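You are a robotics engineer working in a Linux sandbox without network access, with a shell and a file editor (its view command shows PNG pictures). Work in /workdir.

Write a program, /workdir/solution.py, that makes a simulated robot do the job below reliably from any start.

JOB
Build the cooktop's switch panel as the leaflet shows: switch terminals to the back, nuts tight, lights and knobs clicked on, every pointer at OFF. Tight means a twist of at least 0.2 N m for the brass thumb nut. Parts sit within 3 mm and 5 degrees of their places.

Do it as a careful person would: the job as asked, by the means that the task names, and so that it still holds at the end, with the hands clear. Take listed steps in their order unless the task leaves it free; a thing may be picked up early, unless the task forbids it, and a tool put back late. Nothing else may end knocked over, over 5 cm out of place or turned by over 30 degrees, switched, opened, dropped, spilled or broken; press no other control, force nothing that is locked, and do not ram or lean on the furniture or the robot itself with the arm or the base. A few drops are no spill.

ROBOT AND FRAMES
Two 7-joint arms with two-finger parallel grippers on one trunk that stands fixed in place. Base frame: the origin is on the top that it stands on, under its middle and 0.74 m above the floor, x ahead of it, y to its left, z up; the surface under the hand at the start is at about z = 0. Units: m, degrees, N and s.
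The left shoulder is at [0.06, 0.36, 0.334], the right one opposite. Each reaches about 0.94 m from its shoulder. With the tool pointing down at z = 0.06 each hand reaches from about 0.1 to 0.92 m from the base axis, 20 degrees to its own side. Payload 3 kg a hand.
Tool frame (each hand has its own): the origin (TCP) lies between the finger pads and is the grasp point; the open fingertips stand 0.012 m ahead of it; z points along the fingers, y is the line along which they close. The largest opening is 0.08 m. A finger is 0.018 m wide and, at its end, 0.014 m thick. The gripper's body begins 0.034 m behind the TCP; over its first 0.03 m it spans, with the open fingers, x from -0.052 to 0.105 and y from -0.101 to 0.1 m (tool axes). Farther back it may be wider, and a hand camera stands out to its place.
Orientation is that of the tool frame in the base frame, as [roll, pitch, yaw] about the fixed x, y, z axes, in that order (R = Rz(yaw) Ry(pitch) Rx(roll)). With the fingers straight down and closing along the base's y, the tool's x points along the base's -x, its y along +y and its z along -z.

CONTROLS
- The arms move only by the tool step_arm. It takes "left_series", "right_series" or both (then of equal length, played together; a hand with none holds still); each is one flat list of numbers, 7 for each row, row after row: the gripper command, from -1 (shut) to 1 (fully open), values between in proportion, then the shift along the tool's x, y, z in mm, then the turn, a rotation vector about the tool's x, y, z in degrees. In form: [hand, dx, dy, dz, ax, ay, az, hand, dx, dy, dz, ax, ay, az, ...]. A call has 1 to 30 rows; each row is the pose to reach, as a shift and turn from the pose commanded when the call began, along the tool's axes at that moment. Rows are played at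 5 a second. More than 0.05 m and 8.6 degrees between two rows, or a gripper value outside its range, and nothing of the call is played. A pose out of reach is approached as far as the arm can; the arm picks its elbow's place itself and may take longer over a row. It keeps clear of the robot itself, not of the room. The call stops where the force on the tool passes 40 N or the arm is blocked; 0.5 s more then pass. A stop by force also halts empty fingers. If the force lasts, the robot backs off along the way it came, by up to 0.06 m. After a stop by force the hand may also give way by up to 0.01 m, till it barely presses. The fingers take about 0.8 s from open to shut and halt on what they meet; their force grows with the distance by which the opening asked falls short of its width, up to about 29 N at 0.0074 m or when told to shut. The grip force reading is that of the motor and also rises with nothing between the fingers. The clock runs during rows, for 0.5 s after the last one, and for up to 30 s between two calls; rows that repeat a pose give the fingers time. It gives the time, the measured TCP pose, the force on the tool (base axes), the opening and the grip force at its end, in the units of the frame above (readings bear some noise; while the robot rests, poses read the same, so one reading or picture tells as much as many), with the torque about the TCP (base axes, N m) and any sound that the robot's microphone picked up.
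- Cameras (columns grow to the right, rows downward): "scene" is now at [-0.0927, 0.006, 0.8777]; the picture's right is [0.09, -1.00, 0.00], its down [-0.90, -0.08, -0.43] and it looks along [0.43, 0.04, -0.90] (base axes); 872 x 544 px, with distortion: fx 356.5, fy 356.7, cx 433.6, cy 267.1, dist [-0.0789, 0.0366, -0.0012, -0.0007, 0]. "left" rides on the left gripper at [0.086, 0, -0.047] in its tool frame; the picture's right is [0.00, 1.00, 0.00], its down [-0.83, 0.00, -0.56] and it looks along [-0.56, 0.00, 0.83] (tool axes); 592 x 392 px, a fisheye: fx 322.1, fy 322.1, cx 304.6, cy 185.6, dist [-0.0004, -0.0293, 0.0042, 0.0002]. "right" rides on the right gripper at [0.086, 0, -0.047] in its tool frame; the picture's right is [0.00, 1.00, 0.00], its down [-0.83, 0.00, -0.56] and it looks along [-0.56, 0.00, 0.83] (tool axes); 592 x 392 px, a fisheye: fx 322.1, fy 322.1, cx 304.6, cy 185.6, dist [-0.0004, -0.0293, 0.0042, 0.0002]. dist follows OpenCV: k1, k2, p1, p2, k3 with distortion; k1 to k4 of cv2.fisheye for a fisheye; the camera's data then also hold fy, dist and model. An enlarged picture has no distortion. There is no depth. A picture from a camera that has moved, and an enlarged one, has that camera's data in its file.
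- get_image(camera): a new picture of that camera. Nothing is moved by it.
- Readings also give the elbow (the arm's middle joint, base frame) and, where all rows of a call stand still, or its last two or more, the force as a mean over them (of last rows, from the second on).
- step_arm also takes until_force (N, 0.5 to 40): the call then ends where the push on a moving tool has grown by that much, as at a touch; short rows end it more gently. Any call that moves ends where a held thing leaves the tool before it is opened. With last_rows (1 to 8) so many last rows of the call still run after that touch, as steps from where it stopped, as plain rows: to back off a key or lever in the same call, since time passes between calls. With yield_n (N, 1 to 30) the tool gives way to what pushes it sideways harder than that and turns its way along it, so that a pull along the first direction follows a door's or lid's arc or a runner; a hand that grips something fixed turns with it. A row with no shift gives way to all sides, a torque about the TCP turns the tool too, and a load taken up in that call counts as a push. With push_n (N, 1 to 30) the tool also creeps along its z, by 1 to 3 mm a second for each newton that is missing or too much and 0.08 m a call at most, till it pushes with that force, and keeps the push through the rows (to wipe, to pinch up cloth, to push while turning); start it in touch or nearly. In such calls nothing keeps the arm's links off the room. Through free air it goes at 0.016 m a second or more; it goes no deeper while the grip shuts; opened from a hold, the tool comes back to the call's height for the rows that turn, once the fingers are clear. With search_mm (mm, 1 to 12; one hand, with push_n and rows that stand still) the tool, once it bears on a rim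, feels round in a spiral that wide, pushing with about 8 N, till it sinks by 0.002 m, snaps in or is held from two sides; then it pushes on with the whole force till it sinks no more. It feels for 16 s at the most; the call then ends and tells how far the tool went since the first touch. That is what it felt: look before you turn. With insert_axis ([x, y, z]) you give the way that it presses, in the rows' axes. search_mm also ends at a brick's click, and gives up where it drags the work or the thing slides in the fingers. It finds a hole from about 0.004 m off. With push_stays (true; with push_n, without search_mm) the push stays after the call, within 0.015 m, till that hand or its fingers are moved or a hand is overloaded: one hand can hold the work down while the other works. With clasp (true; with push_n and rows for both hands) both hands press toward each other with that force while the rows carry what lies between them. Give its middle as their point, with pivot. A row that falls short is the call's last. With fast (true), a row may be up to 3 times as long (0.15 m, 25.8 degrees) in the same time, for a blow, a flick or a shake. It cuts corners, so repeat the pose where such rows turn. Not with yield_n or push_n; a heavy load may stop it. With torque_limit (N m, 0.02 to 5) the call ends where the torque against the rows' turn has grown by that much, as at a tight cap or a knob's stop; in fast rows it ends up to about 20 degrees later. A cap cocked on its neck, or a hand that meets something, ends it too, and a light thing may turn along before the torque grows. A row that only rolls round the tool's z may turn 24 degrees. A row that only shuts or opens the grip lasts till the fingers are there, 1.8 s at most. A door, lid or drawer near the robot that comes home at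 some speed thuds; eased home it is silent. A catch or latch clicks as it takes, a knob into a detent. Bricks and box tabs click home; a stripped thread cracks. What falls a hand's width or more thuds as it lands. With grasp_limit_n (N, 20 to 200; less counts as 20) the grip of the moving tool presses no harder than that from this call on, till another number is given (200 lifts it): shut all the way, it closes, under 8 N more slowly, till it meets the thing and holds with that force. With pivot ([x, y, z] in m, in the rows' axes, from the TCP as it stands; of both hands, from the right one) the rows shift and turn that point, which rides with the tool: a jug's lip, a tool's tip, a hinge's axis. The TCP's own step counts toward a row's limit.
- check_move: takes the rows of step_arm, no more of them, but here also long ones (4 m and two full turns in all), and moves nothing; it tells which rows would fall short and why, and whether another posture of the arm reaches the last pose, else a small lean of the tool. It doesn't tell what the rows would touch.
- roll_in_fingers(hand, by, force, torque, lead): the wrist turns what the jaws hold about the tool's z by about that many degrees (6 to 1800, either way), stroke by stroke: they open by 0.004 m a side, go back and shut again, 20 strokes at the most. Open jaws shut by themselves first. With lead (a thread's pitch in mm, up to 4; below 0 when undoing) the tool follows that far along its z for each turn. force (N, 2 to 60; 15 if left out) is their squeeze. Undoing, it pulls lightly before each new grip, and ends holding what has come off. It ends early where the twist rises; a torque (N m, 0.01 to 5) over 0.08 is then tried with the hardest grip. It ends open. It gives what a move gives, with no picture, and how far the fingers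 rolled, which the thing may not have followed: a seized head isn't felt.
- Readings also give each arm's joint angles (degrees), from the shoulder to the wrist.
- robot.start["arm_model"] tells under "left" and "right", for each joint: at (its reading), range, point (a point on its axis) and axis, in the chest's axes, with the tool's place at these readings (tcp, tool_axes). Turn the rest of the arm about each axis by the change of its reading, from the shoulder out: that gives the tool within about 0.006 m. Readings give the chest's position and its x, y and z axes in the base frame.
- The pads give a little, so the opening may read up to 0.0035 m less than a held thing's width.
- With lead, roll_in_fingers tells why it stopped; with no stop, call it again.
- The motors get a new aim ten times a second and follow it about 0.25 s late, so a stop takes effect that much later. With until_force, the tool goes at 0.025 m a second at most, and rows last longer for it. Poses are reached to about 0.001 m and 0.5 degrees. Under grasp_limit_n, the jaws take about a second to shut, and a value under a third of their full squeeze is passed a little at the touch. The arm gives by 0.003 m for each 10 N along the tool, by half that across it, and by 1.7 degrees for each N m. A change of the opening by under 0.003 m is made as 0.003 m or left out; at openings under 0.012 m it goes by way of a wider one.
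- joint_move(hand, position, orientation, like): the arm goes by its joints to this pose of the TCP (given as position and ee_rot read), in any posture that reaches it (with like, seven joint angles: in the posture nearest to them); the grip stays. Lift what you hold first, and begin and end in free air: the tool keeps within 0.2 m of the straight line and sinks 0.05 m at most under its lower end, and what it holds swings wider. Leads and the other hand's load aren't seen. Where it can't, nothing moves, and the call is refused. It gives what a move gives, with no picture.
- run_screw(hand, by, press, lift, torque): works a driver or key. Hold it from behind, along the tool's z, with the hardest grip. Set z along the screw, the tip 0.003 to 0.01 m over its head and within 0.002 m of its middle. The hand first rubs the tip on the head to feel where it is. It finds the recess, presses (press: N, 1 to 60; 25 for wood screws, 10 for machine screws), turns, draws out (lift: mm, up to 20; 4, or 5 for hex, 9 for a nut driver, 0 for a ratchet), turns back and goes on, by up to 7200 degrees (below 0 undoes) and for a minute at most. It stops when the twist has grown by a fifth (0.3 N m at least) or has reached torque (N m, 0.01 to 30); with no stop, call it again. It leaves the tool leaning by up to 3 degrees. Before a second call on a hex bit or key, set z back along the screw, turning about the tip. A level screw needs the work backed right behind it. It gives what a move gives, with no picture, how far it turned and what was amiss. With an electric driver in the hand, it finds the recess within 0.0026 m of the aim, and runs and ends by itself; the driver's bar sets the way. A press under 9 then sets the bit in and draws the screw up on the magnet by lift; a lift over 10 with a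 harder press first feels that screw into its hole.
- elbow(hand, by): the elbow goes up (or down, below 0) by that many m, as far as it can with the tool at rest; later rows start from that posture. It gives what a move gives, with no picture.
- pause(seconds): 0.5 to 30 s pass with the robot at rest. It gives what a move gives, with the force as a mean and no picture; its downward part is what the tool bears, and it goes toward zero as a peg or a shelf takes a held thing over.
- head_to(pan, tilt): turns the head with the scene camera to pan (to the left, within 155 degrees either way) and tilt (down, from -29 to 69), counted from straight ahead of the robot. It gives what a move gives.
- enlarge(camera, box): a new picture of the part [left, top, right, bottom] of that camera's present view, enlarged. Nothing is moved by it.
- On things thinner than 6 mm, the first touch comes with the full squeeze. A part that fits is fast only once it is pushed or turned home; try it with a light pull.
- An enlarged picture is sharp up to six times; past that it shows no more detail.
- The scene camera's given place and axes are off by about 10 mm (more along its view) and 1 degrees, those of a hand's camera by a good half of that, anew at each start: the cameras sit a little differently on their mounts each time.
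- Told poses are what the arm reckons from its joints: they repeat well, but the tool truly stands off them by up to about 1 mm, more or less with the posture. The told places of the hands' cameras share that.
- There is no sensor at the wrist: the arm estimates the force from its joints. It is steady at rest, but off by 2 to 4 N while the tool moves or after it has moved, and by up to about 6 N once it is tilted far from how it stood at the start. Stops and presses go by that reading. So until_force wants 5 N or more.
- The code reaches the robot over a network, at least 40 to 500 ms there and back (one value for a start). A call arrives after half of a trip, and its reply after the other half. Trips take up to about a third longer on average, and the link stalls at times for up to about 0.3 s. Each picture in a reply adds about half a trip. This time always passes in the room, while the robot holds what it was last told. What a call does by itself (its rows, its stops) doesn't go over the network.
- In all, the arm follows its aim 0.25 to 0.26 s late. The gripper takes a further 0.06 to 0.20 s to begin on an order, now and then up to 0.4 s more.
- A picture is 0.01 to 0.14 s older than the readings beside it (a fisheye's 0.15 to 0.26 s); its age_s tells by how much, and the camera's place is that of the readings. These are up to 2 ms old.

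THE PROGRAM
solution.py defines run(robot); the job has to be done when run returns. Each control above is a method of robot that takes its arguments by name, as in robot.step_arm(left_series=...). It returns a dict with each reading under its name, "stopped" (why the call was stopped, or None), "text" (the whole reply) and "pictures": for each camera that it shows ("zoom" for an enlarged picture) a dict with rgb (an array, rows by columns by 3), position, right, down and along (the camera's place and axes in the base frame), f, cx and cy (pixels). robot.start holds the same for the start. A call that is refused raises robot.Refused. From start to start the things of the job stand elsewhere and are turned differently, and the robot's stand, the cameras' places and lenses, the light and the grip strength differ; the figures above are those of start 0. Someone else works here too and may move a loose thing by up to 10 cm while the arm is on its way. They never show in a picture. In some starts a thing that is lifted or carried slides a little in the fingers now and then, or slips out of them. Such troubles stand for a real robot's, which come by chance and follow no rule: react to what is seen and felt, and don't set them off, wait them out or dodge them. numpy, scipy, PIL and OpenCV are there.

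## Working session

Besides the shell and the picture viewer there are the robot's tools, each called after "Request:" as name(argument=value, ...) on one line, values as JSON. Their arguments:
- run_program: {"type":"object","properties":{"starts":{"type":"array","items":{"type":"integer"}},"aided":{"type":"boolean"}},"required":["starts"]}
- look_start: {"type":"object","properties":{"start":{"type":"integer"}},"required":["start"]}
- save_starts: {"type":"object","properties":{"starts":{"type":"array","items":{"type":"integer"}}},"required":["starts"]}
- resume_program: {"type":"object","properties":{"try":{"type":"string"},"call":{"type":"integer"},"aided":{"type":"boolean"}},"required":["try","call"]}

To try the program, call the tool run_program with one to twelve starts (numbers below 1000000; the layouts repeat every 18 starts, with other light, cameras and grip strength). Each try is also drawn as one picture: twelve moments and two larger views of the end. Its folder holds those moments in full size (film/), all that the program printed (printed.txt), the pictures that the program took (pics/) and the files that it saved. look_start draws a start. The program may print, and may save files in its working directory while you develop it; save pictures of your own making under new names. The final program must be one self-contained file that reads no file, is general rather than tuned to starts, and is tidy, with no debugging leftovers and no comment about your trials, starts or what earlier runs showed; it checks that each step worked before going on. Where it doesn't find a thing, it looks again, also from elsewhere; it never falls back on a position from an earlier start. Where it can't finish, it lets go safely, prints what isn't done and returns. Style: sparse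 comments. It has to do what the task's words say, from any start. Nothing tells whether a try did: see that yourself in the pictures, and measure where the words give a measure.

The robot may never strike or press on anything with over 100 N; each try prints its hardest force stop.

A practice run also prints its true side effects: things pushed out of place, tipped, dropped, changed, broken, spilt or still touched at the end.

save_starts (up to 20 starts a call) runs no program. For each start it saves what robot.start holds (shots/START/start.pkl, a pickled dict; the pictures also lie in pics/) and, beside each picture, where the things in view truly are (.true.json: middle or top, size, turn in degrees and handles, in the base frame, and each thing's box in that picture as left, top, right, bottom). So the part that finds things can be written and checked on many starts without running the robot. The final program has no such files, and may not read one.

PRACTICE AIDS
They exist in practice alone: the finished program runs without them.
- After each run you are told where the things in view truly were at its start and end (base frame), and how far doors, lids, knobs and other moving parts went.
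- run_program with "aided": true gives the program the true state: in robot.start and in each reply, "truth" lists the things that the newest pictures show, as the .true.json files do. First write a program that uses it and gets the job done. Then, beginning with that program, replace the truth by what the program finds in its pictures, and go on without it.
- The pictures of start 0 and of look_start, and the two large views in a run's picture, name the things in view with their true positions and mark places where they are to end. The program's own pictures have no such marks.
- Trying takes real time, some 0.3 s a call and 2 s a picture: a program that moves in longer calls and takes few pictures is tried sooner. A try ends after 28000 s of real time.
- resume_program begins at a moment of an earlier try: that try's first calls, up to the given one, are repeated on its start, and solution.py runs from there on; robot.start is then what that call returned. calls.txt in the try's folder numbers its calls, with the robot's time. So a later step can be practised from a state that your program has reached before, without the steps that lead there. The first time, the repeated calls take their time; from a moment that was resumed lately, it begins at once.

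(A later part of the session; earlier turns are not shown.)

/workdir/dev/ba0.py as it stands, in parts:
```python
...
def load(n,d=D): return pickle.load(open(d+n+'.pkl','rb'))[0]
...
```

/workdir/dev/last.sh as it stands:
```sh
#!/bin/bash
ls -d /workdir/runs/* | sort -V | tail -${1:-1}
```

Request:
run_program(starts=[1], aided=true)

```text
start 1: the program ran to its end; ended at 448 s after 260 calls; force stops 0; side effects: none; picture: runs/009_start1/film.png
truly, at the start (base frame, m): brown burner switch middle [0.303, 0.395, 0.026], turned -88.0 degrees; white burner switch middle [0.168, 0.486, 0.026], turned -91.0 degrees; brown burner switch middle [0.388, 0.382, 0.026], turned 160.0 degrees; white burner switch middle [0.32, 0.489, 0.026], turned 11.0 degrees; dial plate middle [0.407, 0.163, 0.018], turned -90.0 degrees; dial ring middle [0.51, 0.076, 0.005], turned 110.0 degrees; dial ring middle [0.183, -0.196, 0.005], turned 68.0 degrees; dial ring middle [0.403, -0.335, 0.005], turned -95.0 degrees; dial ring middle [0.171, 0.075, 0.005], turned 140.0 degrees; brass thumb nut middle [0.279, -0.306, 0.008], turned 173.0 degrees; brass thumb nut middle [0.282, -0.214, 0.008], turned -67.0 degrees; red pilot light middle [0.513, 0.463, 0.006], turned 5.0 degrees; orange pilot light middle [0.423, 0.484, 0.007], turned 169.0 degrees; burner knob middle [0.388, -0.103, 0.012], turned -143.0 degrees; burner knob middle [0.428, -0.193, 0.012], turned -68.0 degrees; burner knob middle [0.457, -0.106, 0.012], turned 143.0 degrees
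truly, at the end (base frame, m): brown burner switch middle [0.303, 0.395, 0.026], turned -88.0 degrees; white burner switch middle [0.168, 0.486, 0.026], turned -91.0 degrees; brown burner switch middle [0.388, 0.382, 0.026], turned 160.0 degrees; white burner switch middle [0.32, 0.489, 0.026], turned 11.0 degrees; dial plate middle [0.407, 0.163, 0.018], turned -90.0 degrees; dial ring middle [0.51, 0.076, 0.005], turned 110.0 degrees; dial ring middle [0.183, -0.196, 0.005], turned 68.0 degrees; dial ring middle [0.403, -0.335, 0.005], turned -95.0 degrees; dial ring middle [0.171, 0.075, 0.005], turned 140.0 degrees; brass thumb nut middle [0.279, -0.306, 0.008], turned 173.0 degrees; brass thumb nut middle [0.282, -0.214, 0.008], turned -67.0 degrees; red pilot light middle [0.513, 0.463, 0.006], turned 5.0 degrees; orange pilot light middle [0.423, 0.484, 0.007], turned 169.0 degrees; burner knob middle [0.388, -0.103, 0.012], turned -143.0 degrees; burner knob middle [0.428, -0.193, 0.012], turned -68.0 degrees; burner knob middle [0.457, -0.106, 0.012], turned 143.0 degrees
```

```bash
cd $(/workdir/dev/last.sh) && pwd && python3 -c "
import pickle,numpy as np,re
o=pickle.load(open('guard.pkl','rb'))
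f=lambda J:' '.join('%4d'%j for j in J)
sh=lambda t:re.sub(r'row \d \(row \d: |the arm would meet |; no clear.*|; another.*| and 0.0 degrees','',t)
for e in o:
    if e[0].startswith('pole'): print(e[:3],sh(e[4]))
    elif e[0]=='in': print('a%4d z%.2f y%4d |'%e[1:4],f(e[4]),'|',f(e[6]),'| r %.3f z %.3f'%(np.hypot(e[7][0]-.06,e[7][1]+.36),e[7][2]),sh(e[8])[:16],e[9] or '')
    elif e[0]=='refused': print(e)
print([(int(abs(np.array(e[3])-e[1]).max()),round(e[4],1),int(abs(e[2]-e[3]).max())) for e in o if e[0]=='jm'])
"
```

```text
/workdir/runs/009_start1
('pole', 0.03, 0) the robot's body; short by 0.138 m
('pole', 0.03, 90) the robot's body; short by 0.135 m
('pole', 0.1, 0) the robot's body; short by 0.113 m
('pole', 0.1, 90) the robot's body; short by 0.111 m
('pole', 0.2, 0) the robot's body; short by 0.091 m
('pole', 0.2, 90) the robot's body; short by 0.089 m
('pole', 0.3, 0) the robot's body; short by 0.069 m
('pole', 0.3, 90) the robot's body; short by 0.066 m
('pole', 0.02, 180) row 1, 2 (row 1: the robot's body; short by 0.247 m and 50.0 degrees
('pole side', 0.02, 180) row 1, 2 (row 1: the robot's body; short by 0.216 m and 50.0 degrees
('pole', 0.1, 180) row 1, 2 (row 1: the robot's body; short by 0.196 m and 50.0 degrees
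('pole side', 0.1, 180) row 1, 2 (row 1: the robot's body; short by 0.156 m and 50.0 degrees
('pole', 0.2, 180) row 1, 2 (row 1: the robot's body; short by 0.169 m and 50.0 degrees
('pole side', 0.2, 180) row 1, 2 (row 1: the robot's body; short by 0.12 m and 50.0 degrees
('pole', 0.3, 180) row 1, 2 (row 1: the robot's body; short by 0.197 m and 50.0 degrees
('pole side', 0.3, 180) row 1, 2 (row 1: the robot's body; short by 0.157 m and 50.0 degrees
a  -5 z0.09 y 180 |   51   12  -64  151 -154  -25  -30 |   58    3  -71  164 -164  -14  -22 | r 0.184 z 0.090 the robot's body 
a -58 z0.05 y 180 | -117   12   67  151  151  -25   33 |  -43    6    6  173  140   -1   61 | r 0.147 z 0.050 the robot's body 
a  17 z0.09 y-150 |  -47   15   74  152  144  -27   11 |  -53    7   82  164  151  -16    8 | r 0.188 z 0.090 the robot's body 
a -13 z0.11 y-150 |  -76   14   72  152  148  -26    7 | -114    7  109  163  158  -20    0 | r 0.190 z 0.110 the robot's body 
a   9 z0.11 y 180 |   60   10  -57  150 -159  -25  -24 |  111    5 -108  162 -162  -19  -23 | r 0.194 z 0.110 the robot's body 
a -57 z0.13 y -90 | -115   12   66  151  152  -26  -57 | -163   17  119  166  145  -27  -44 | r 0.190 z 0.130 the robot's body 
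a -45 z0.05 y -90 |   18   14  -73  152 -147  -26 -128 |  -33    9  -31  168 -124   -6 -165 | r 0.196 z 0.050 the robot's body 
a -34 z0.09 y 150 |   19   11  -61  151 -156  -25    1 |   31    4  -72  164 -164  -14    9 | r 0.183 z 0.090 the robot's body 
a -57 z0.05 y 180 |    6   15  -74  152 -145  -27  -41 |  -74    5   -5  173 -139   -1  -63 | r 0.147 z 0.050 the robot's body 
a  -4 z0.11 y 180 |  -59   11   62  151  155  -25   28 | -110    7  112  163  161  -19   24 | r 0.190 z 0.111 the robot's body 
a -27 z0.07 y   0 |  -93   16   76  153  143  -27 -137 |  -72   11   60  164  132  -14 -117 | r 0.208 z 0.070 the robot's body 
a  -1 z0.13 y   0 |  -63   14   71  152  149  -26 -143 | -117   15  127  167  150  -25 -139 | r 0.179 z 0.129 the robot's body 
a  -1 z0.11 y 150 |  -65   15   73  152  146  -27   69 |  -96   10  105  163  151  -21   67 | r 0.196 z 0.110 the robot's body 
a   1 z0.05 y -90 |  -50   10   59  151  157  -25  -63 |  -13   11   30  164  134   -7  -29 | r 0.202 z 0.050 the robot's body 
a -33 z0.07 y 150 |  -93   12   68  152  151  -25   63 |  -79    4   60  170  149   -8   74 | r 0.156 z 0.069 the robot's body 
a  19 z0.13 y-150 |   72   10  -59  151 -157  -25  -56 |  131   14 -122  164 -151  -25  -67 | r 0.188 z 0.130 the robot's body 
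a -11 z0.05 y 180 |  -69   11   66  151  153  -25   31 |    1    6    9  172  138   -1   63 | r 0.153 z 0.050 the robot's body 
a -31 z0.09 y -90 |   21   10  -59  151 -157  -25 -117 |   23    5  -61  161 -161  -16 -114 | r 0.198 z 0.090 the robot's body 
a  15 z0.05 y 180 |  -41   11   64  151  154  -25   29 |   26    6   10  171  138   -2   63 | r 0.156 z 0.050 the robot's body 
a -52 z0.09 y 150 | -114   13   70  152  149  -26   65 | -120    5   76  164  158  -15   60 | r 0.186 z 0.090 the robot's body 
a   6 z0.05 y 180 |  -55   14   71  152  148  -26   36 |   18    6   10  172  136   -1   65 | r 0.156 z 0.051 the robot's body 
a -55 z0.13 y  90 |    5   13  -69  152 -150  -26   55 |   51   12 -115  161 -154  -25   57 | r 0.205 z 0.130 the robot's body 
a -47 z0.13 y 150 | -109   14   71  152  149  -26   66 | -162   15  127  167  149  -25   71 | r 0.179 z 0.130 the robot's body 
a -40 z0.11 y -90 |   23   14  -73  152 -147  -26 -128 |   51    9 -102  163 -151  -21 -127 | r 0.197 z 0.109 the robot's body 
a -25 z0.13 y 180 |  -88   15   72  152  146  -26   39 | -140   16  127  167  149  -25   42 | r 0.179 z 0.130 the robot's body 
a -10 z0.05 y   0 |  -68   12   65  151  154  -25 -149 |  -28   12   34  164  128   -9 -112 | r 0.210 z 0.050 the robot's body 
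a  -2 z0.13 y 180 |  -61   12   66  151  153  -25   32 | -125   15  134  168  153  -25   37 | r 0.170 z 0.130 the robot's body 
a -28 z0.13 y  90 |   35   15  -74  152 -144  -27   48 |   70   13 -109  161 -150  -26   51 | r 0.210 z 0.130 the robot's body 
a  -6 z0.11 y   0 |  -66   12   68  151  152  -25 -146 | -107    7  108  163  160  -20 -153 | r 0.190 z 0.110 the robot's body 
a  21 z0.07 y 180 |   69    9  -54  150 -161  -24  -23 |   61    4  -50  168 -157   -9  -33 | r 0.156 z 0.070 the robot's body 
a -23 z0.13 y-150 |   31   11  -63  151 -155  -25  -59 |   90   13 -125  164 -153  -25  -65 | r 0.189 z 0.130 the robot's body 
a  20 z0.13 y 180 |   71   10  -57  150 -159  -25  -25 |  133   13 -123  164 -152  -25  -37 | r 0.188 z 0.129 the robot's body 
a   4 z0.07 y 150 |   58   10  -60  151 -157  -25    2 |   46    4  -55  169 -153   -8   -9 | r 0.156 z 0.070 the robot's body 
a   6 z0.09 y 180 |   57    9  -56  150 -159  -24  -24 |   67    4  -66  163 -164  -15  -20 | r 0.183 z 0.089 the robot's body 
a   2 z0.11 y  90 |  -45    9   53  150  162  -24  111 |  -87    5   95  161  164  -20  110 | r 0.201 z 0.110 the robot's body 
a -50 z0.13 y 180 | -110   13   68  151  152  -26   32 | -163   15  125  166  150  -26   40 | r 0.181 z 0.130 the robot's body 
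a  18 z0.11 y   0 |  -46   16   76  153  143  -27 -136 |  -72   11  102  163  149  -21 -140 | r 0.196 z 0.109 the robot's body 
a  13 z0.05 y 180 |  -51   15   74  152  145  -27   40 |   29    6    6  172  136   -1   65 | r 0.156 z 0.050 the robot's body 
a  21 z0.07 y 180 |  -30   10   58  151  158  -25   25 |  -19    4   52  169  153   -8   38 | r 0.157 z 0.069 the robot's body 
a  15 z0.13 y 150 |  -44   13   67  151  152  -26   62 | -106   15  134  168  152  -25   68 | r 0.170 z 0.130 the robot's body 
[(222, 8.2, 0), (306, 8.0, 1), (76, 3.1, 0), (30, 1.8, 1), (308, 8.2, 2), (303, 8.1, 0), (286, 7.7, 2), (132, 4.1, 2), (39, 1.9, 0), (301, 8.0, 0), (174, 5.1, 3), (28, 1.8, 1), (203, 5.8, 2), (138, 4.3, 1), (125, 3.9, 3), (311, 8.2, 2), (298, 7.9, 1), (306, 8.1, 1), (311, 8.3, 1), (69, 2.9, 1), (58, 2.6, 2), (295, 7.9, 0), (294, 7.8, 2), (288, 7.7, 2), (289, 7.7, 1), (192, 5.6, 4), (182, 5.2, 1), (289, 7.8, 2), (294, 7.8, 3), (310, 8.1, 3), (41, 2.2, 0), (48, 2.1, 0), (46, 2.1, 0), (27, 1.6, 3), (315, 8.3, 4), (83, 2.9, 1), (183, 5.3, 4), (173, 5.0, 0), (22, 1.6, 1), (36, 1.8, 2)]
```

```bash
cd /workdir; ls; ls dev runs; cat dev/lib0.py
```

```text
dev
pics
runs
shots
solution.py
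start0
dev:
__pycache__
ba0.py
ba1.py
cal0.npy
cal0.pkl
geo.py
kin.py
last.sh
lib0.py
mont.py

runs:
002_start0
003_start0
004_start13
005_start13
006_start0
007_start0
008_start1
009_start1
import numpy as np, cv2, pickle, time
from scipy.spatial.transform import Rotation as Rot
def rz(a): return Rot.from_euler('z',a,degrees=True).as_matrix()
def ry(a): return Rot.from_euler('y',a,degrees=True).as_matrix()
def rx(a): return Rot.from_euler('x',a,degrees=True).as_matrix()
DOWN=np.diag([-1.,1,-1])
class B:
    def __init__(s,robot):
        s.r=robot; s.last=robot.start; s.g={h:s.last[h+'_finger_gap']/0.04-1 if s.last[h+'_gripper_force']<5 else -1 for h in('left','right')}; s.log=[]
    def pose(s,h):
        return np.array(s.last[h+'_position']), Rot.from_euler('xyz',s.last[h+'_ee_rot'],degrees=True).as_matrix()
    def do(s,name,show=False,**k):
        t=time.time(); r=getattr(s.r,name)(**k)
        if 'left_position' in r: s.last=r
        if show: print(name,'%.1fs'%(time.time()-t),r['text'],list(r.get('pictures',{})))
        return r
    def rows(s,h,p,R=None,g=None,v=0.04,w=8,n=None):
        p0,R0=s.pose(h)
        if R is None:R=R0
        if g is not None: s.g[h]=g
        d=R0.T@(np.array(p)-p0); a=Rot.from_matrix(R0.T@R).as_rotvec(degrees=True)
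        n=n or int(max(1,np.ceil(np.linalg.norm(d)/v),np.ceil(np.linalg.norm(a)/w)))
        return [float(x) for i in range(1,n+1) for x in [np.clip(s.g[h],-1,1),*(d*1000*i/n),*(a*i/n)]]
    def go(s,h,p,R=None,g=None,v=0.04,w=8,show=False,n=None,**k):
        r=s.do('step_arm',show,**{h+'_series':s.rows(h,p,R,g,v,w,n)},**k)
        p1,R1=s.pose(h)
        print('go',h,np.round(p,4),'err',np.round((p1-p)*1000,1),'rot',None if R is None else np.round(Rot.from_matrix(R1@R.T).as_rotvec(degrees=True),2),'F',r[h+'_ft_force'],'gap',r[h+'_finger_gap'],r['stopped'],'t',r['clock'])
        return r
    def pic(s,name,cam,box=None):
        t=time.time()
        r=s.r.enlarge(camera=cam,box=box) if box is not None else s.r.get_image(camera=cam)
        p=r['pictures']['zoom' if box is not None else cam]
        cv2.imwrite(name+'.png',p['rgb'][:,:,::-1])
        pickle.dump((p,{k:v for k,v in s.last.items() if k!='pictures'},r.get('truth')),open(name+'.pkl','wb'))
        print('pic',name,p['rgb'].shape,p['f'],'%.1fs'%(time.time()-t))
        return p
def project(p,X):
    X=np.atleast_2d(X)-p['position'];c=np.stack([X@p['right'],X@p['down'],X@p['along']],-1)
    x=c[:,:2]/c[:,2:];r=np.linalg.norm(x,axis=1,keepdims=True)+1e-12;k=p.get('dist')
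    if p.get('model')=='fisheye':
        t=np.arctan(r);x=x/r*t*(1+k[0]*t**2+k[1]*t**4+k[2]*t**6+k[3]*t**8)
    elif p.get('model')=='radial': x=x*(1+k[0]*r**2+k[1]*r**4)
    return x*[p['f'],p.get('fy',p['f'])]+[p['cx'],p['cy']]
def handcam(b,h):
    p,R=b.pose(h);c=dict(b.r.start['pictures'][h])
    c['position']=p+R@[.086,0,-.047];c['right']=R@[0,1,0];c['down']=R@[-.826,0,-.5635];c['along']=R@[-.5635,0,.826]
    return c
def zoom(b,name,h,X,rad):
    c=handcam(b,h) if h!='scene' else b.scene
    X=np.atleast_2d(X);P=np.vstack([X+np.array(d)*rad for d in([1,0,0],[-1,0,0],[0,1,0],[0,-1,0],[0,0,1],[0,0,-1])])
    u=project(c,P);H,W=c['rgb'].shape[:2]
    box=[int(max(0,u[:,0].min())),int(max(0,u[:,1].min())),int(min(W,u[:,0].max())),int(min(H,u[:,1].max()))]
    return b.pic(name,h,box)
def fine(b,h,p,R,tol=.00025,n=4):
    for i in range(n):
        p1,R1=b.pose(h)
        if np.linalg.norm(p1-p)<tol and np.linalg.norm(Rot.from_matrix(R1@R.T).as_rotvec(degrees=True))<.15: break
        b.go(h,p,R,n=1)
def grip(b,h,w,n=1,**k):
    b.g[h]=w/40-1
    r=b.do('step_arm',**{h+'_series':[float(b.g[h]),0,0,0,0,0,0]*n},**k)
    print('grip',w,r[h+'_finger_gap'],r[h+'_gripper_force'],r[h+'_position'],r[h+'_ft_force'],r['stopped'],r['clock'])
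def extra(r):
    print('   >>',[l for l in r['text'].split('\n') if not l.startswith(('left','right','chest','head','clock'))])
def truth(r,name):
    print('   truth',[(t['centre'],t['yaw'],t['tilt']) for t in r.get('truth',[]) if name in t['name']])
def tool(yaw): return rz(yaw+90)@DOWN
```

```bash
cd /workdir; cat dev/kin.py; cat dev/geo.py; cat dev/ba1.py; cat dev/mont.py dev/last.sh
```

```text
import numpy as np, pickle
from lib0 import *
LIM=np.array([[-164,164],[-99,99],[-164,164],[6,174],[-164,164],[-33,179],[-209,119]],float)
SH={'left':np.array([.06,.36,.3343]),'right':np.array([.06,-.36,.3343])}
SG={'left':np.array([-1,1,-1,1,-1,1,-1.]),'right':np.ones(7)}
def vz(a):
    c,s=np.cos(a),np.sin(a);o=np.zeros_like(c)
    return np.stack([c,-s,o,s,c,o,o,o,o+1],-1).reshape(*np.shape(a),3,3)
def vy(a):
    c,s=np.cos(a),np.sin(a);o=np.zeros_like(c)
    return np.stack([c,o,s,o,o+1,o,-s,o,c],-1).reshape(*np.shape(a),3,3)
UP=np.array([.0825,0,.316]);FORE=np.array([-.0825,0,.384])
def fk(h,J):
    q=np.radians(np.asarray(J,float)*SG[h])
    R1=vz(q[...,0]);R3=R1@vy(q[...,1])@vz(q[...,2]);E=SH[h]+R3@UP
    R4=R3@vy(q[...,3]);W=E+R4@FORE;R5=R4@vz(q[...,4]);R6=R5@vy(q[...,5]);R=R6@vz(q[...,6])
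    return W+R6@np.array([-.088,0,.207]),R,(R1,R3,R4,R5,R6,E,W)
def ik(h,p,R,step=2.,margin=0):
    j7=np.arange(LIM[6,0],LIM[6,1]+.1,step);q7=np.radians(j7*SG[h][6])
    R6=R@vz(-q7);W=p-R6@np.array([-.088,0,.207]);v6=np.einsum('nji,nj->ni',R6,SH[h]-W)
    a,b=np.linalg.norm(UP),np.linalg.norm(FORE)
    with np.errstate(invalid='ignore'):
        q4=np.arccos(((v6**2).sum(1)-a*a-b*b)/(2*a*b))+np.arctan2(UP[0],UP[2])-np.arctan2(FORE[0],FORE[2])
        v4=-(FORE+vy(-q4)@UP);out=[]
        for s in(1,-1):
            q6=s*np.arccos(v4[:,2]/np.hypot(v6[:,0],v6[:,2]))-np.arctan2(v6[:,0],v6[:,2])
            v5=np.einsum('nij,nj->ni',vy(q6),v6)
            q5=np.arctan2(v4[:,1],v4[:,0])-np.arctan2(v5[:,1],v5[:,0])
            R3=R6@vy(-q6)@vz(-q5)@vy(-q4)
            for t in(1,-1):
                q=np.stack([np.arctan2(t*R3[:,1,2],t*R3[:,0,2]),t*np.arccos(R3[:,2,2]),np.arctan2(t*R3[:,2,1],-t*R3[:,2,0]),q4,q5,q6,q7],1)
                J=(np.degrees(q)*SG[h]+180)%360-180;J[:,6]=j7;out.append(J)
    J=np.vstack(out)
    return J[((J>=LIM[:,0]+margin)&(J<=LIM[:,1]-margin)).all(1)]
from ba0 import *
from mont import mont
cal=pickle.load(open('/workdir/dev/cal0.pkl','rb'))
def V(n,h='L',d=D): return fix(load(n,d),cal[h][:6])
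def ortho(p,c,yaw,z,sx,sy,res):
    a=np.arange(-sx,sx,res);b=np.arange(sy,-sy,-res)
    G=np.stack([*np.meshgrid(a,b),np.zeros((len(b),len(a)))],-1).reshape(-1,3)@rz(yaw).T+[c[0],c[1],z]
    u=project(p,G).reshape(len(b),len(a),2).astype(np.float32)
    return cv2.remap(p['rgb'],u[...,0],u[...,1],cv2.INTER_CUBIC)[...,::-1].copy()
def seg(a,b,n=20):
    a,b=np.array(a,float),np.array(b,float);P=a+np.linspace(.12,.88,n)[:,None]*(b-a)
    return P,np.tile((b-a)/np.linalg.norm(b-a),(n,1))
def circ(x,y,z,r,a0=0,a1=360,n=36):
    t=np.radians(a0+(np.arange(n)+.5)/n*(a1-a0));c,s=np.cos(t),np.sin(t)
    return np.stack([x+r*c,y+r*s,z+0*c],1),np.stack([-s,c,0*c],1)
def rect(x0,x1,y0,y1,z):
    c=[(x0,y0,z),(x1,y0,z),(x1,y1,z),(x0,y1,z)]
    return [seg(c[i],c[(i+1)%4]) for i in range(4)]
def cat(E): return np.vstack([e[0] for e in E]),np.vstack([e[1] for e in E])
def find(p,P,T,reach):
    u=project(p,P);t=project(p,P+1e-4*T)-u;t/=np.linalg.norm(t,axis=1,keepdims=True);n=t[:,::-1]*[1,-1]
    sc=p['f']/((P-p['position'])@p['along']);R=max(2,reach*np.median(sc));s=np.arange(-R-1,R+1.01,.5)
    Q=(u[:,None]+s[None,:,None]*n[:,None]).astype(np.float32)
    im=cv2.GaussianBlur(p['rgb'].astype(np.float32),(0,0),1)
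    v=cv2.remap(im,Q[...,0],Q[...,1],cv2.INTER_LINEAR);g=v[:,4:]-v[:,:-4];g=np.linalg.norm(g-.6*g.mean(2,keepdims=True),axis=2)
    k=g.argmax(1);ok=(u>R+2).all(1)&(u<589-R).all(1)&(k>0)&(k<g.shape[1]-1)&(g.max(1)>4)
    w=np.maximum(g-.6*g.max(1,keepdims=True),0)*(abs(np.arange(g.shape[1])-k[:,None])<6)
    o=(w*s[2:-2]).sum(1)/(w.sum(1)+1e-9)
    return u+o[:,None]*n,n,ok/sc
def fit(views,model,x0,free,reaches=(2,1.2,.7,.4),draw=True,cols=3,size=500):
    x=dict(x0)
    def world(x):
        P,T=cat(model(x));R=rz(x['yaw']);return (P@R.T+[x['x'],x['y'],0])/1000,T@R.T
    for reach in reaches:
        P,T=world(x);obs=[find(p,P,T,reach/1000) for p in views]
        def res(v):
            P,_=world({**x,**dict(zip(free,v))})
            return np.concatenate([((project(p,P)-e)*n).sum(1)*w*1000 for p,(e,n,w) in zip(views,obs)])
        s=least_squares(res,[x[k] for k in free],loss='cauchy',f_scale=reach/4);x.update(zip(free,s.x))
    print({k:round(float(x[k]),2) for k in free},'med',np.median(abs(s.fun[s.fun!=0])).round(3))
    if draw:
        ims=[]
        for p in views:
            im=p['rgb'][...,::-1].copy()
            for u in project(p,world(x)[0]):
                if abs(u).max()<2000: cv2.circle(im,tuple((u*16).astype(int)),16,(0,255,0),-1,16,4)
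            ims.append(im)
        PICS.extend(ims)
    return x
PICS=[]
from ba0 import *
def observe(D,h):
    obs=[]
    for i in range(10):
        p=load(h+str(i),D)
        for q in quads(p):
            W=back(p,q,.015);c=W.mean(0)
            if abs(c[0]-.31)>.03 or c[1]>.2 or abs(np.linalg.norm(W-np.roll(W,1,0),axis=1)-.034).max()>.002: continue
            for u,w in zip(q,W): obs.append((i,p,u,4*(c[1]<.08)+2*(w[0]>c[0])+(w[1]>c[1]),w))
    return obs
M=np.array([[a*.017,c+b*.017,0] for c in(.066,-.066) for a in(-1,1) for b in(-1,1)])
if __name__=='__main__':
  out={}
  for h in 'LR':
    obs=observe(D,h)
    for free in (0,1):
        def res(x):
            X=M@Rot.from_rotvec(x[9:12]*[free,free,1]).as_matrix().T+x[6:9]
            return np.concatenate([(project(fix(p,x[:6]),X[k])[0]-u)/p['f']*np.linalg.norm(X[k]-p['position'])*1000 for i,p,u,k,w in obs])
        s=least_squares(res,np.r_[np.zeros(6),.3,.07,.015,0,0,0],x_scale=1e-3);x=s.x;r=s.fun.reshape(-1,2)
        print(h,x[:3]*1000,np.degrees(x[3:6]),x[6:9]*1000,np.degrees(x[9:]),'rms',r.std())
        print('  ',[tuple(r[[o[0]==i for o in obs]].mean(0).round(2).tolist()) for i in range(10)])
        if not free: out[h]=x
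  pickle.dump(out,open('cal0.pkl','wb'))
import sys,cv2,numpy as np,glob,os
def mont(files,cols,size,out='/workdir/pics/t.png'):
    ims=[]
    for f in files:
        im=cv2.imread(f) if isinstance(f,str) else f
        s=size/max(im.shape[:2]);im=cv2.resize(im,None,fx=s,fy=s,interpolation=cv2.INTER_AREA)
        if isinstance(f,str): cv2.putText(im,os.path.basename(f)[:-4],(4,16),0,.55,(0,255,0),1)
        ims.append(im)
    H=max(i.shape[0] for i in ims)
    ims=[cv2.copyMakeBorder(i,0,H-i.shape[0],0,size-i.shape[1],0) for i in ims]
    while len(ims)%cols: ims.append(np.zeros_like(ims[0]))
    cv2.imwrite(out,np.vstack([np.hstack(ims[i:i+cols]) for i in range(0,len(ims),cols)]))
if __name__=='__main__':
    d=glob.glob('/workdir/runs/%s*'%sys.argv[1])[0]
    fs=[]
    for n in sys.argv[4:]: fs+=sorted(glob.glob(d+'/'+n+'.png'))
    mont(fs,int(sys.argv[2]),int(sys.argv[3]))
#!/bin/bash
ls -d /workdir/runs/* | sort -V | tail -${1:-1}
```

View /workdir/start0/pics/000_scene.png

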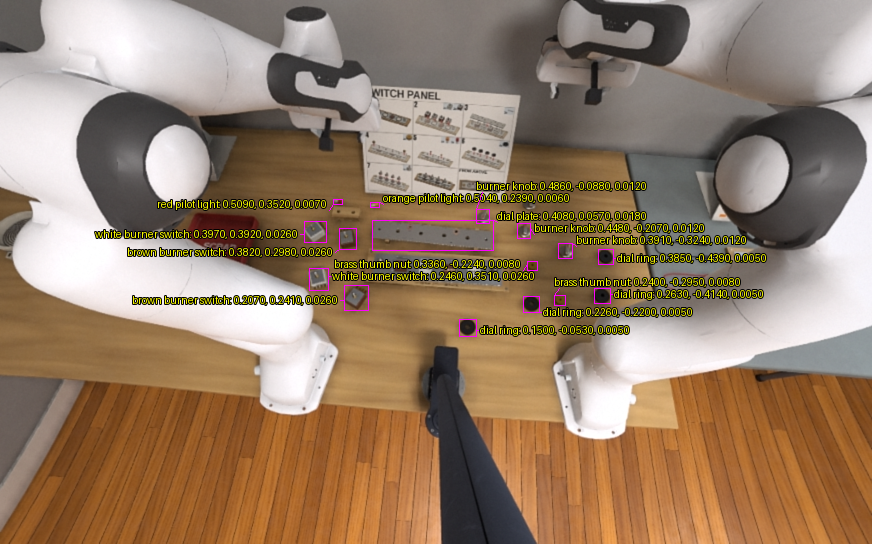

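```bash
cd /workdir; ls runs/006_start0 runs/007_start0 runs/002_start0 runs/003_start0| tr '\n' ' ' | sed 's/\.pkl//g' | head -c 3000; cat dev/ba0.py; cd dev; python mont.py 006 4 390 'L0' 'R3' plateA 'sw0' knob0 nut0 ring0 light0 block 'fL0' 'fL1' 'fL2'
```

```text
runs/002_start0: calls.txt film film.png pics printed.txt solution.py z_base.png z_l1.png z_l2.png z_l3.png z_l4.png z_l5.png z_l6.png z_l7.png z_l8.png z_l9.png z_leaf.png z_rt.png z_sw.png  runs/003_start0: a0 a0.png a1 a1.png a1z a1z.png a2 a2.png a2z a2z.png a3 a3.png a3z a3z.png calls.txt film film.png pics printed.txt solution.py  runs/006_start0: L0 L0.png L1 L1.png L2 L2.png L3 L3.png L4 L4.png L5 L5.png L6 L6.png L7 L7.png L8 L8.png L9 L9.png R0 R0.png R1 R1.png R2 R2.png R3 R3.png R4 R4.png R5 R5.png R6 R6.png R7 R7.png R8 R8.png R9 R9.png block block.png calls.txt fL-10 fL-10.png fL-7 fL-7.png fL0 fL0.png fL10 fL10.png film film.png hand_side hand_side.png knob0 knob0.png knob1 knob1.png light0 light0.png nut0 nut0.png pics plateA plateA.png plateB plateB.png plateC plateC.png printed.txt ring0 ring0.png solution.py sw0 sw0.png sw1 sw1.png sw2 sw2.png  runs/007_start0: calls.txt film film.png held-33 held-33.png held-99 held-99.png over-33 over-33.png over-99 over-99.png pics printed.txt solution.py from lib0 import *
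from scipy.optimize import least_squares
np.set_printoptions(precision=2,suppress=True,linewidth=200)
D='/workdir/runs/006_start0/'
def load(n,d=D): return pickle.load(open(d+n+'.pkl','rb'))[0]
def fix(p,d):
    q=dict(p);R=np.stack([p['right'],p['down'],p['along']],1);u,_,v=np.linalg.svd(R);R=u@v
    q['position']=p['position']+R@d[:3];R=R@Rot.from_rotvec(d[3:]).as_matrix()
    q['right'],q['down'],q['along']=R.T;return q
def back(p,u,z):
    u=np.atleast_2d(u);x=(u-[p['cx'],p['cy']])/p['f']
    d=x[:,:1]*p['right']+x[:,1:]*p['down']+p['along']
    return p['position']+d*((z-p['position'][2])/d[:,2:])
def quads(p):
    im=cv2.GaussianBlur(p['rgb'].astype(np.float32),(0,0),.7)+8
    m=(np.log(im[...,0]/im[...,1])-.45*np.log(im[...,1]/im[...,2])>.17)
    out=[]
    for c in cv2.findContours(m.astype(np.uint8),0,1)[0]:
        if cv2.contourArea(c)<1500: continue
        if c.min()<4 or c.max()>587: continue
        h=cv2.convexHull(c);a=cv2.approxPolyDP(h,.04*cv2.arcLength(h,1),1)
        if len(a)!=4: continue
        a=a[:,0].astype(float);L=[]
        g=im[...,1]+im[...,2]
        for i in range(4):
            A,B_=a[i],a[(i+1)%4];t=(B_-A)/np.linalg.norm(B_-A);n=np.array([-t[1],t[0]])
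            P=A+np.linspace(.15,.85,30)[:,None]*(B_-A);s=np.arange(-4,4.01,.25)
            Q=(P[:,None]+s[None,:,None]*n).astype(np.float32)
            v=abs(np.diff(cv2.remap(g,Q[...,0],Q[...,1],cv2.INTER_CUBIC),axis=1));v=np.maximum(v-.5*v.max(1,keepdims=True),0)
            o=(v*(s[1:]-.125)).sum(1)/v.sum(1);E=P+o[:,None]*n
            vx,vy,x0,y0=cv2.fitLine(E.astype(np.float32),cv2.DIST_HUBER,0,.01,.01)[:,0];L.append(np.array([vy,-vx,vx*y0-vy*x0]))
        X=np.array([np.cross(L[i-1],L[i]) for i in range(4)]);out.append(X[:,:2]/X[:,2:])
    return out
if __name__=='__main__':
    obs=[]
    for h in 'LR':
        for i in range(10):
            p=load(h+str(i))
            for q in quads(p):
                W=back(p,q,.015);c=W.mean(0)
                if abs(c[0]-.31)>.03 or c[1]>.2 or abs(np.linalg.norm(W-np.roll(W,1,0),axis=1)-.034).max()>.002: continue
                for u,w in zip(q,W): obs.append((h,i,p,u,4*(c[1]<.08)+2*(w[0]>c[0])+(w[1]>c[1]),w))
    X0=np.array([np.mean([o[5] for o in obs if o[4]==k],0) for k in range(8)])
    def res(x):
        X=x[12:].reshape(8,3)
        return np.concatenate([(project(fix(p,x[:6] if h=='L' else x[6:12]),X[k])[0]-u)/p['f']*np.linalg.norm(X[k]-p['position'])*1000 for h,i,p,u,k,w in obs])
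    s=least_squares(res,np.r_[np.zeros(12),X0.ravel()],x_scale=1e-3)
    for d in (s.x[:6],s.x[6:12]): print(d[:3]*1000,np.degrees(d[3:]))
    X=s.x[12:].reshape(8,3);print(X*1000);r=s.fun.reshape(-1,2);print('rms',r.std())
    for h in 'LR': print(h,[tuple(r[[o[:2]==(h,i) for o in obs]].mean(0).round(2).tolist()) for i in range(10) if any(o[:2]==(h,i) for o in obs)])
    np.save('/workdir/dev/cal0.npy',s.x)
```

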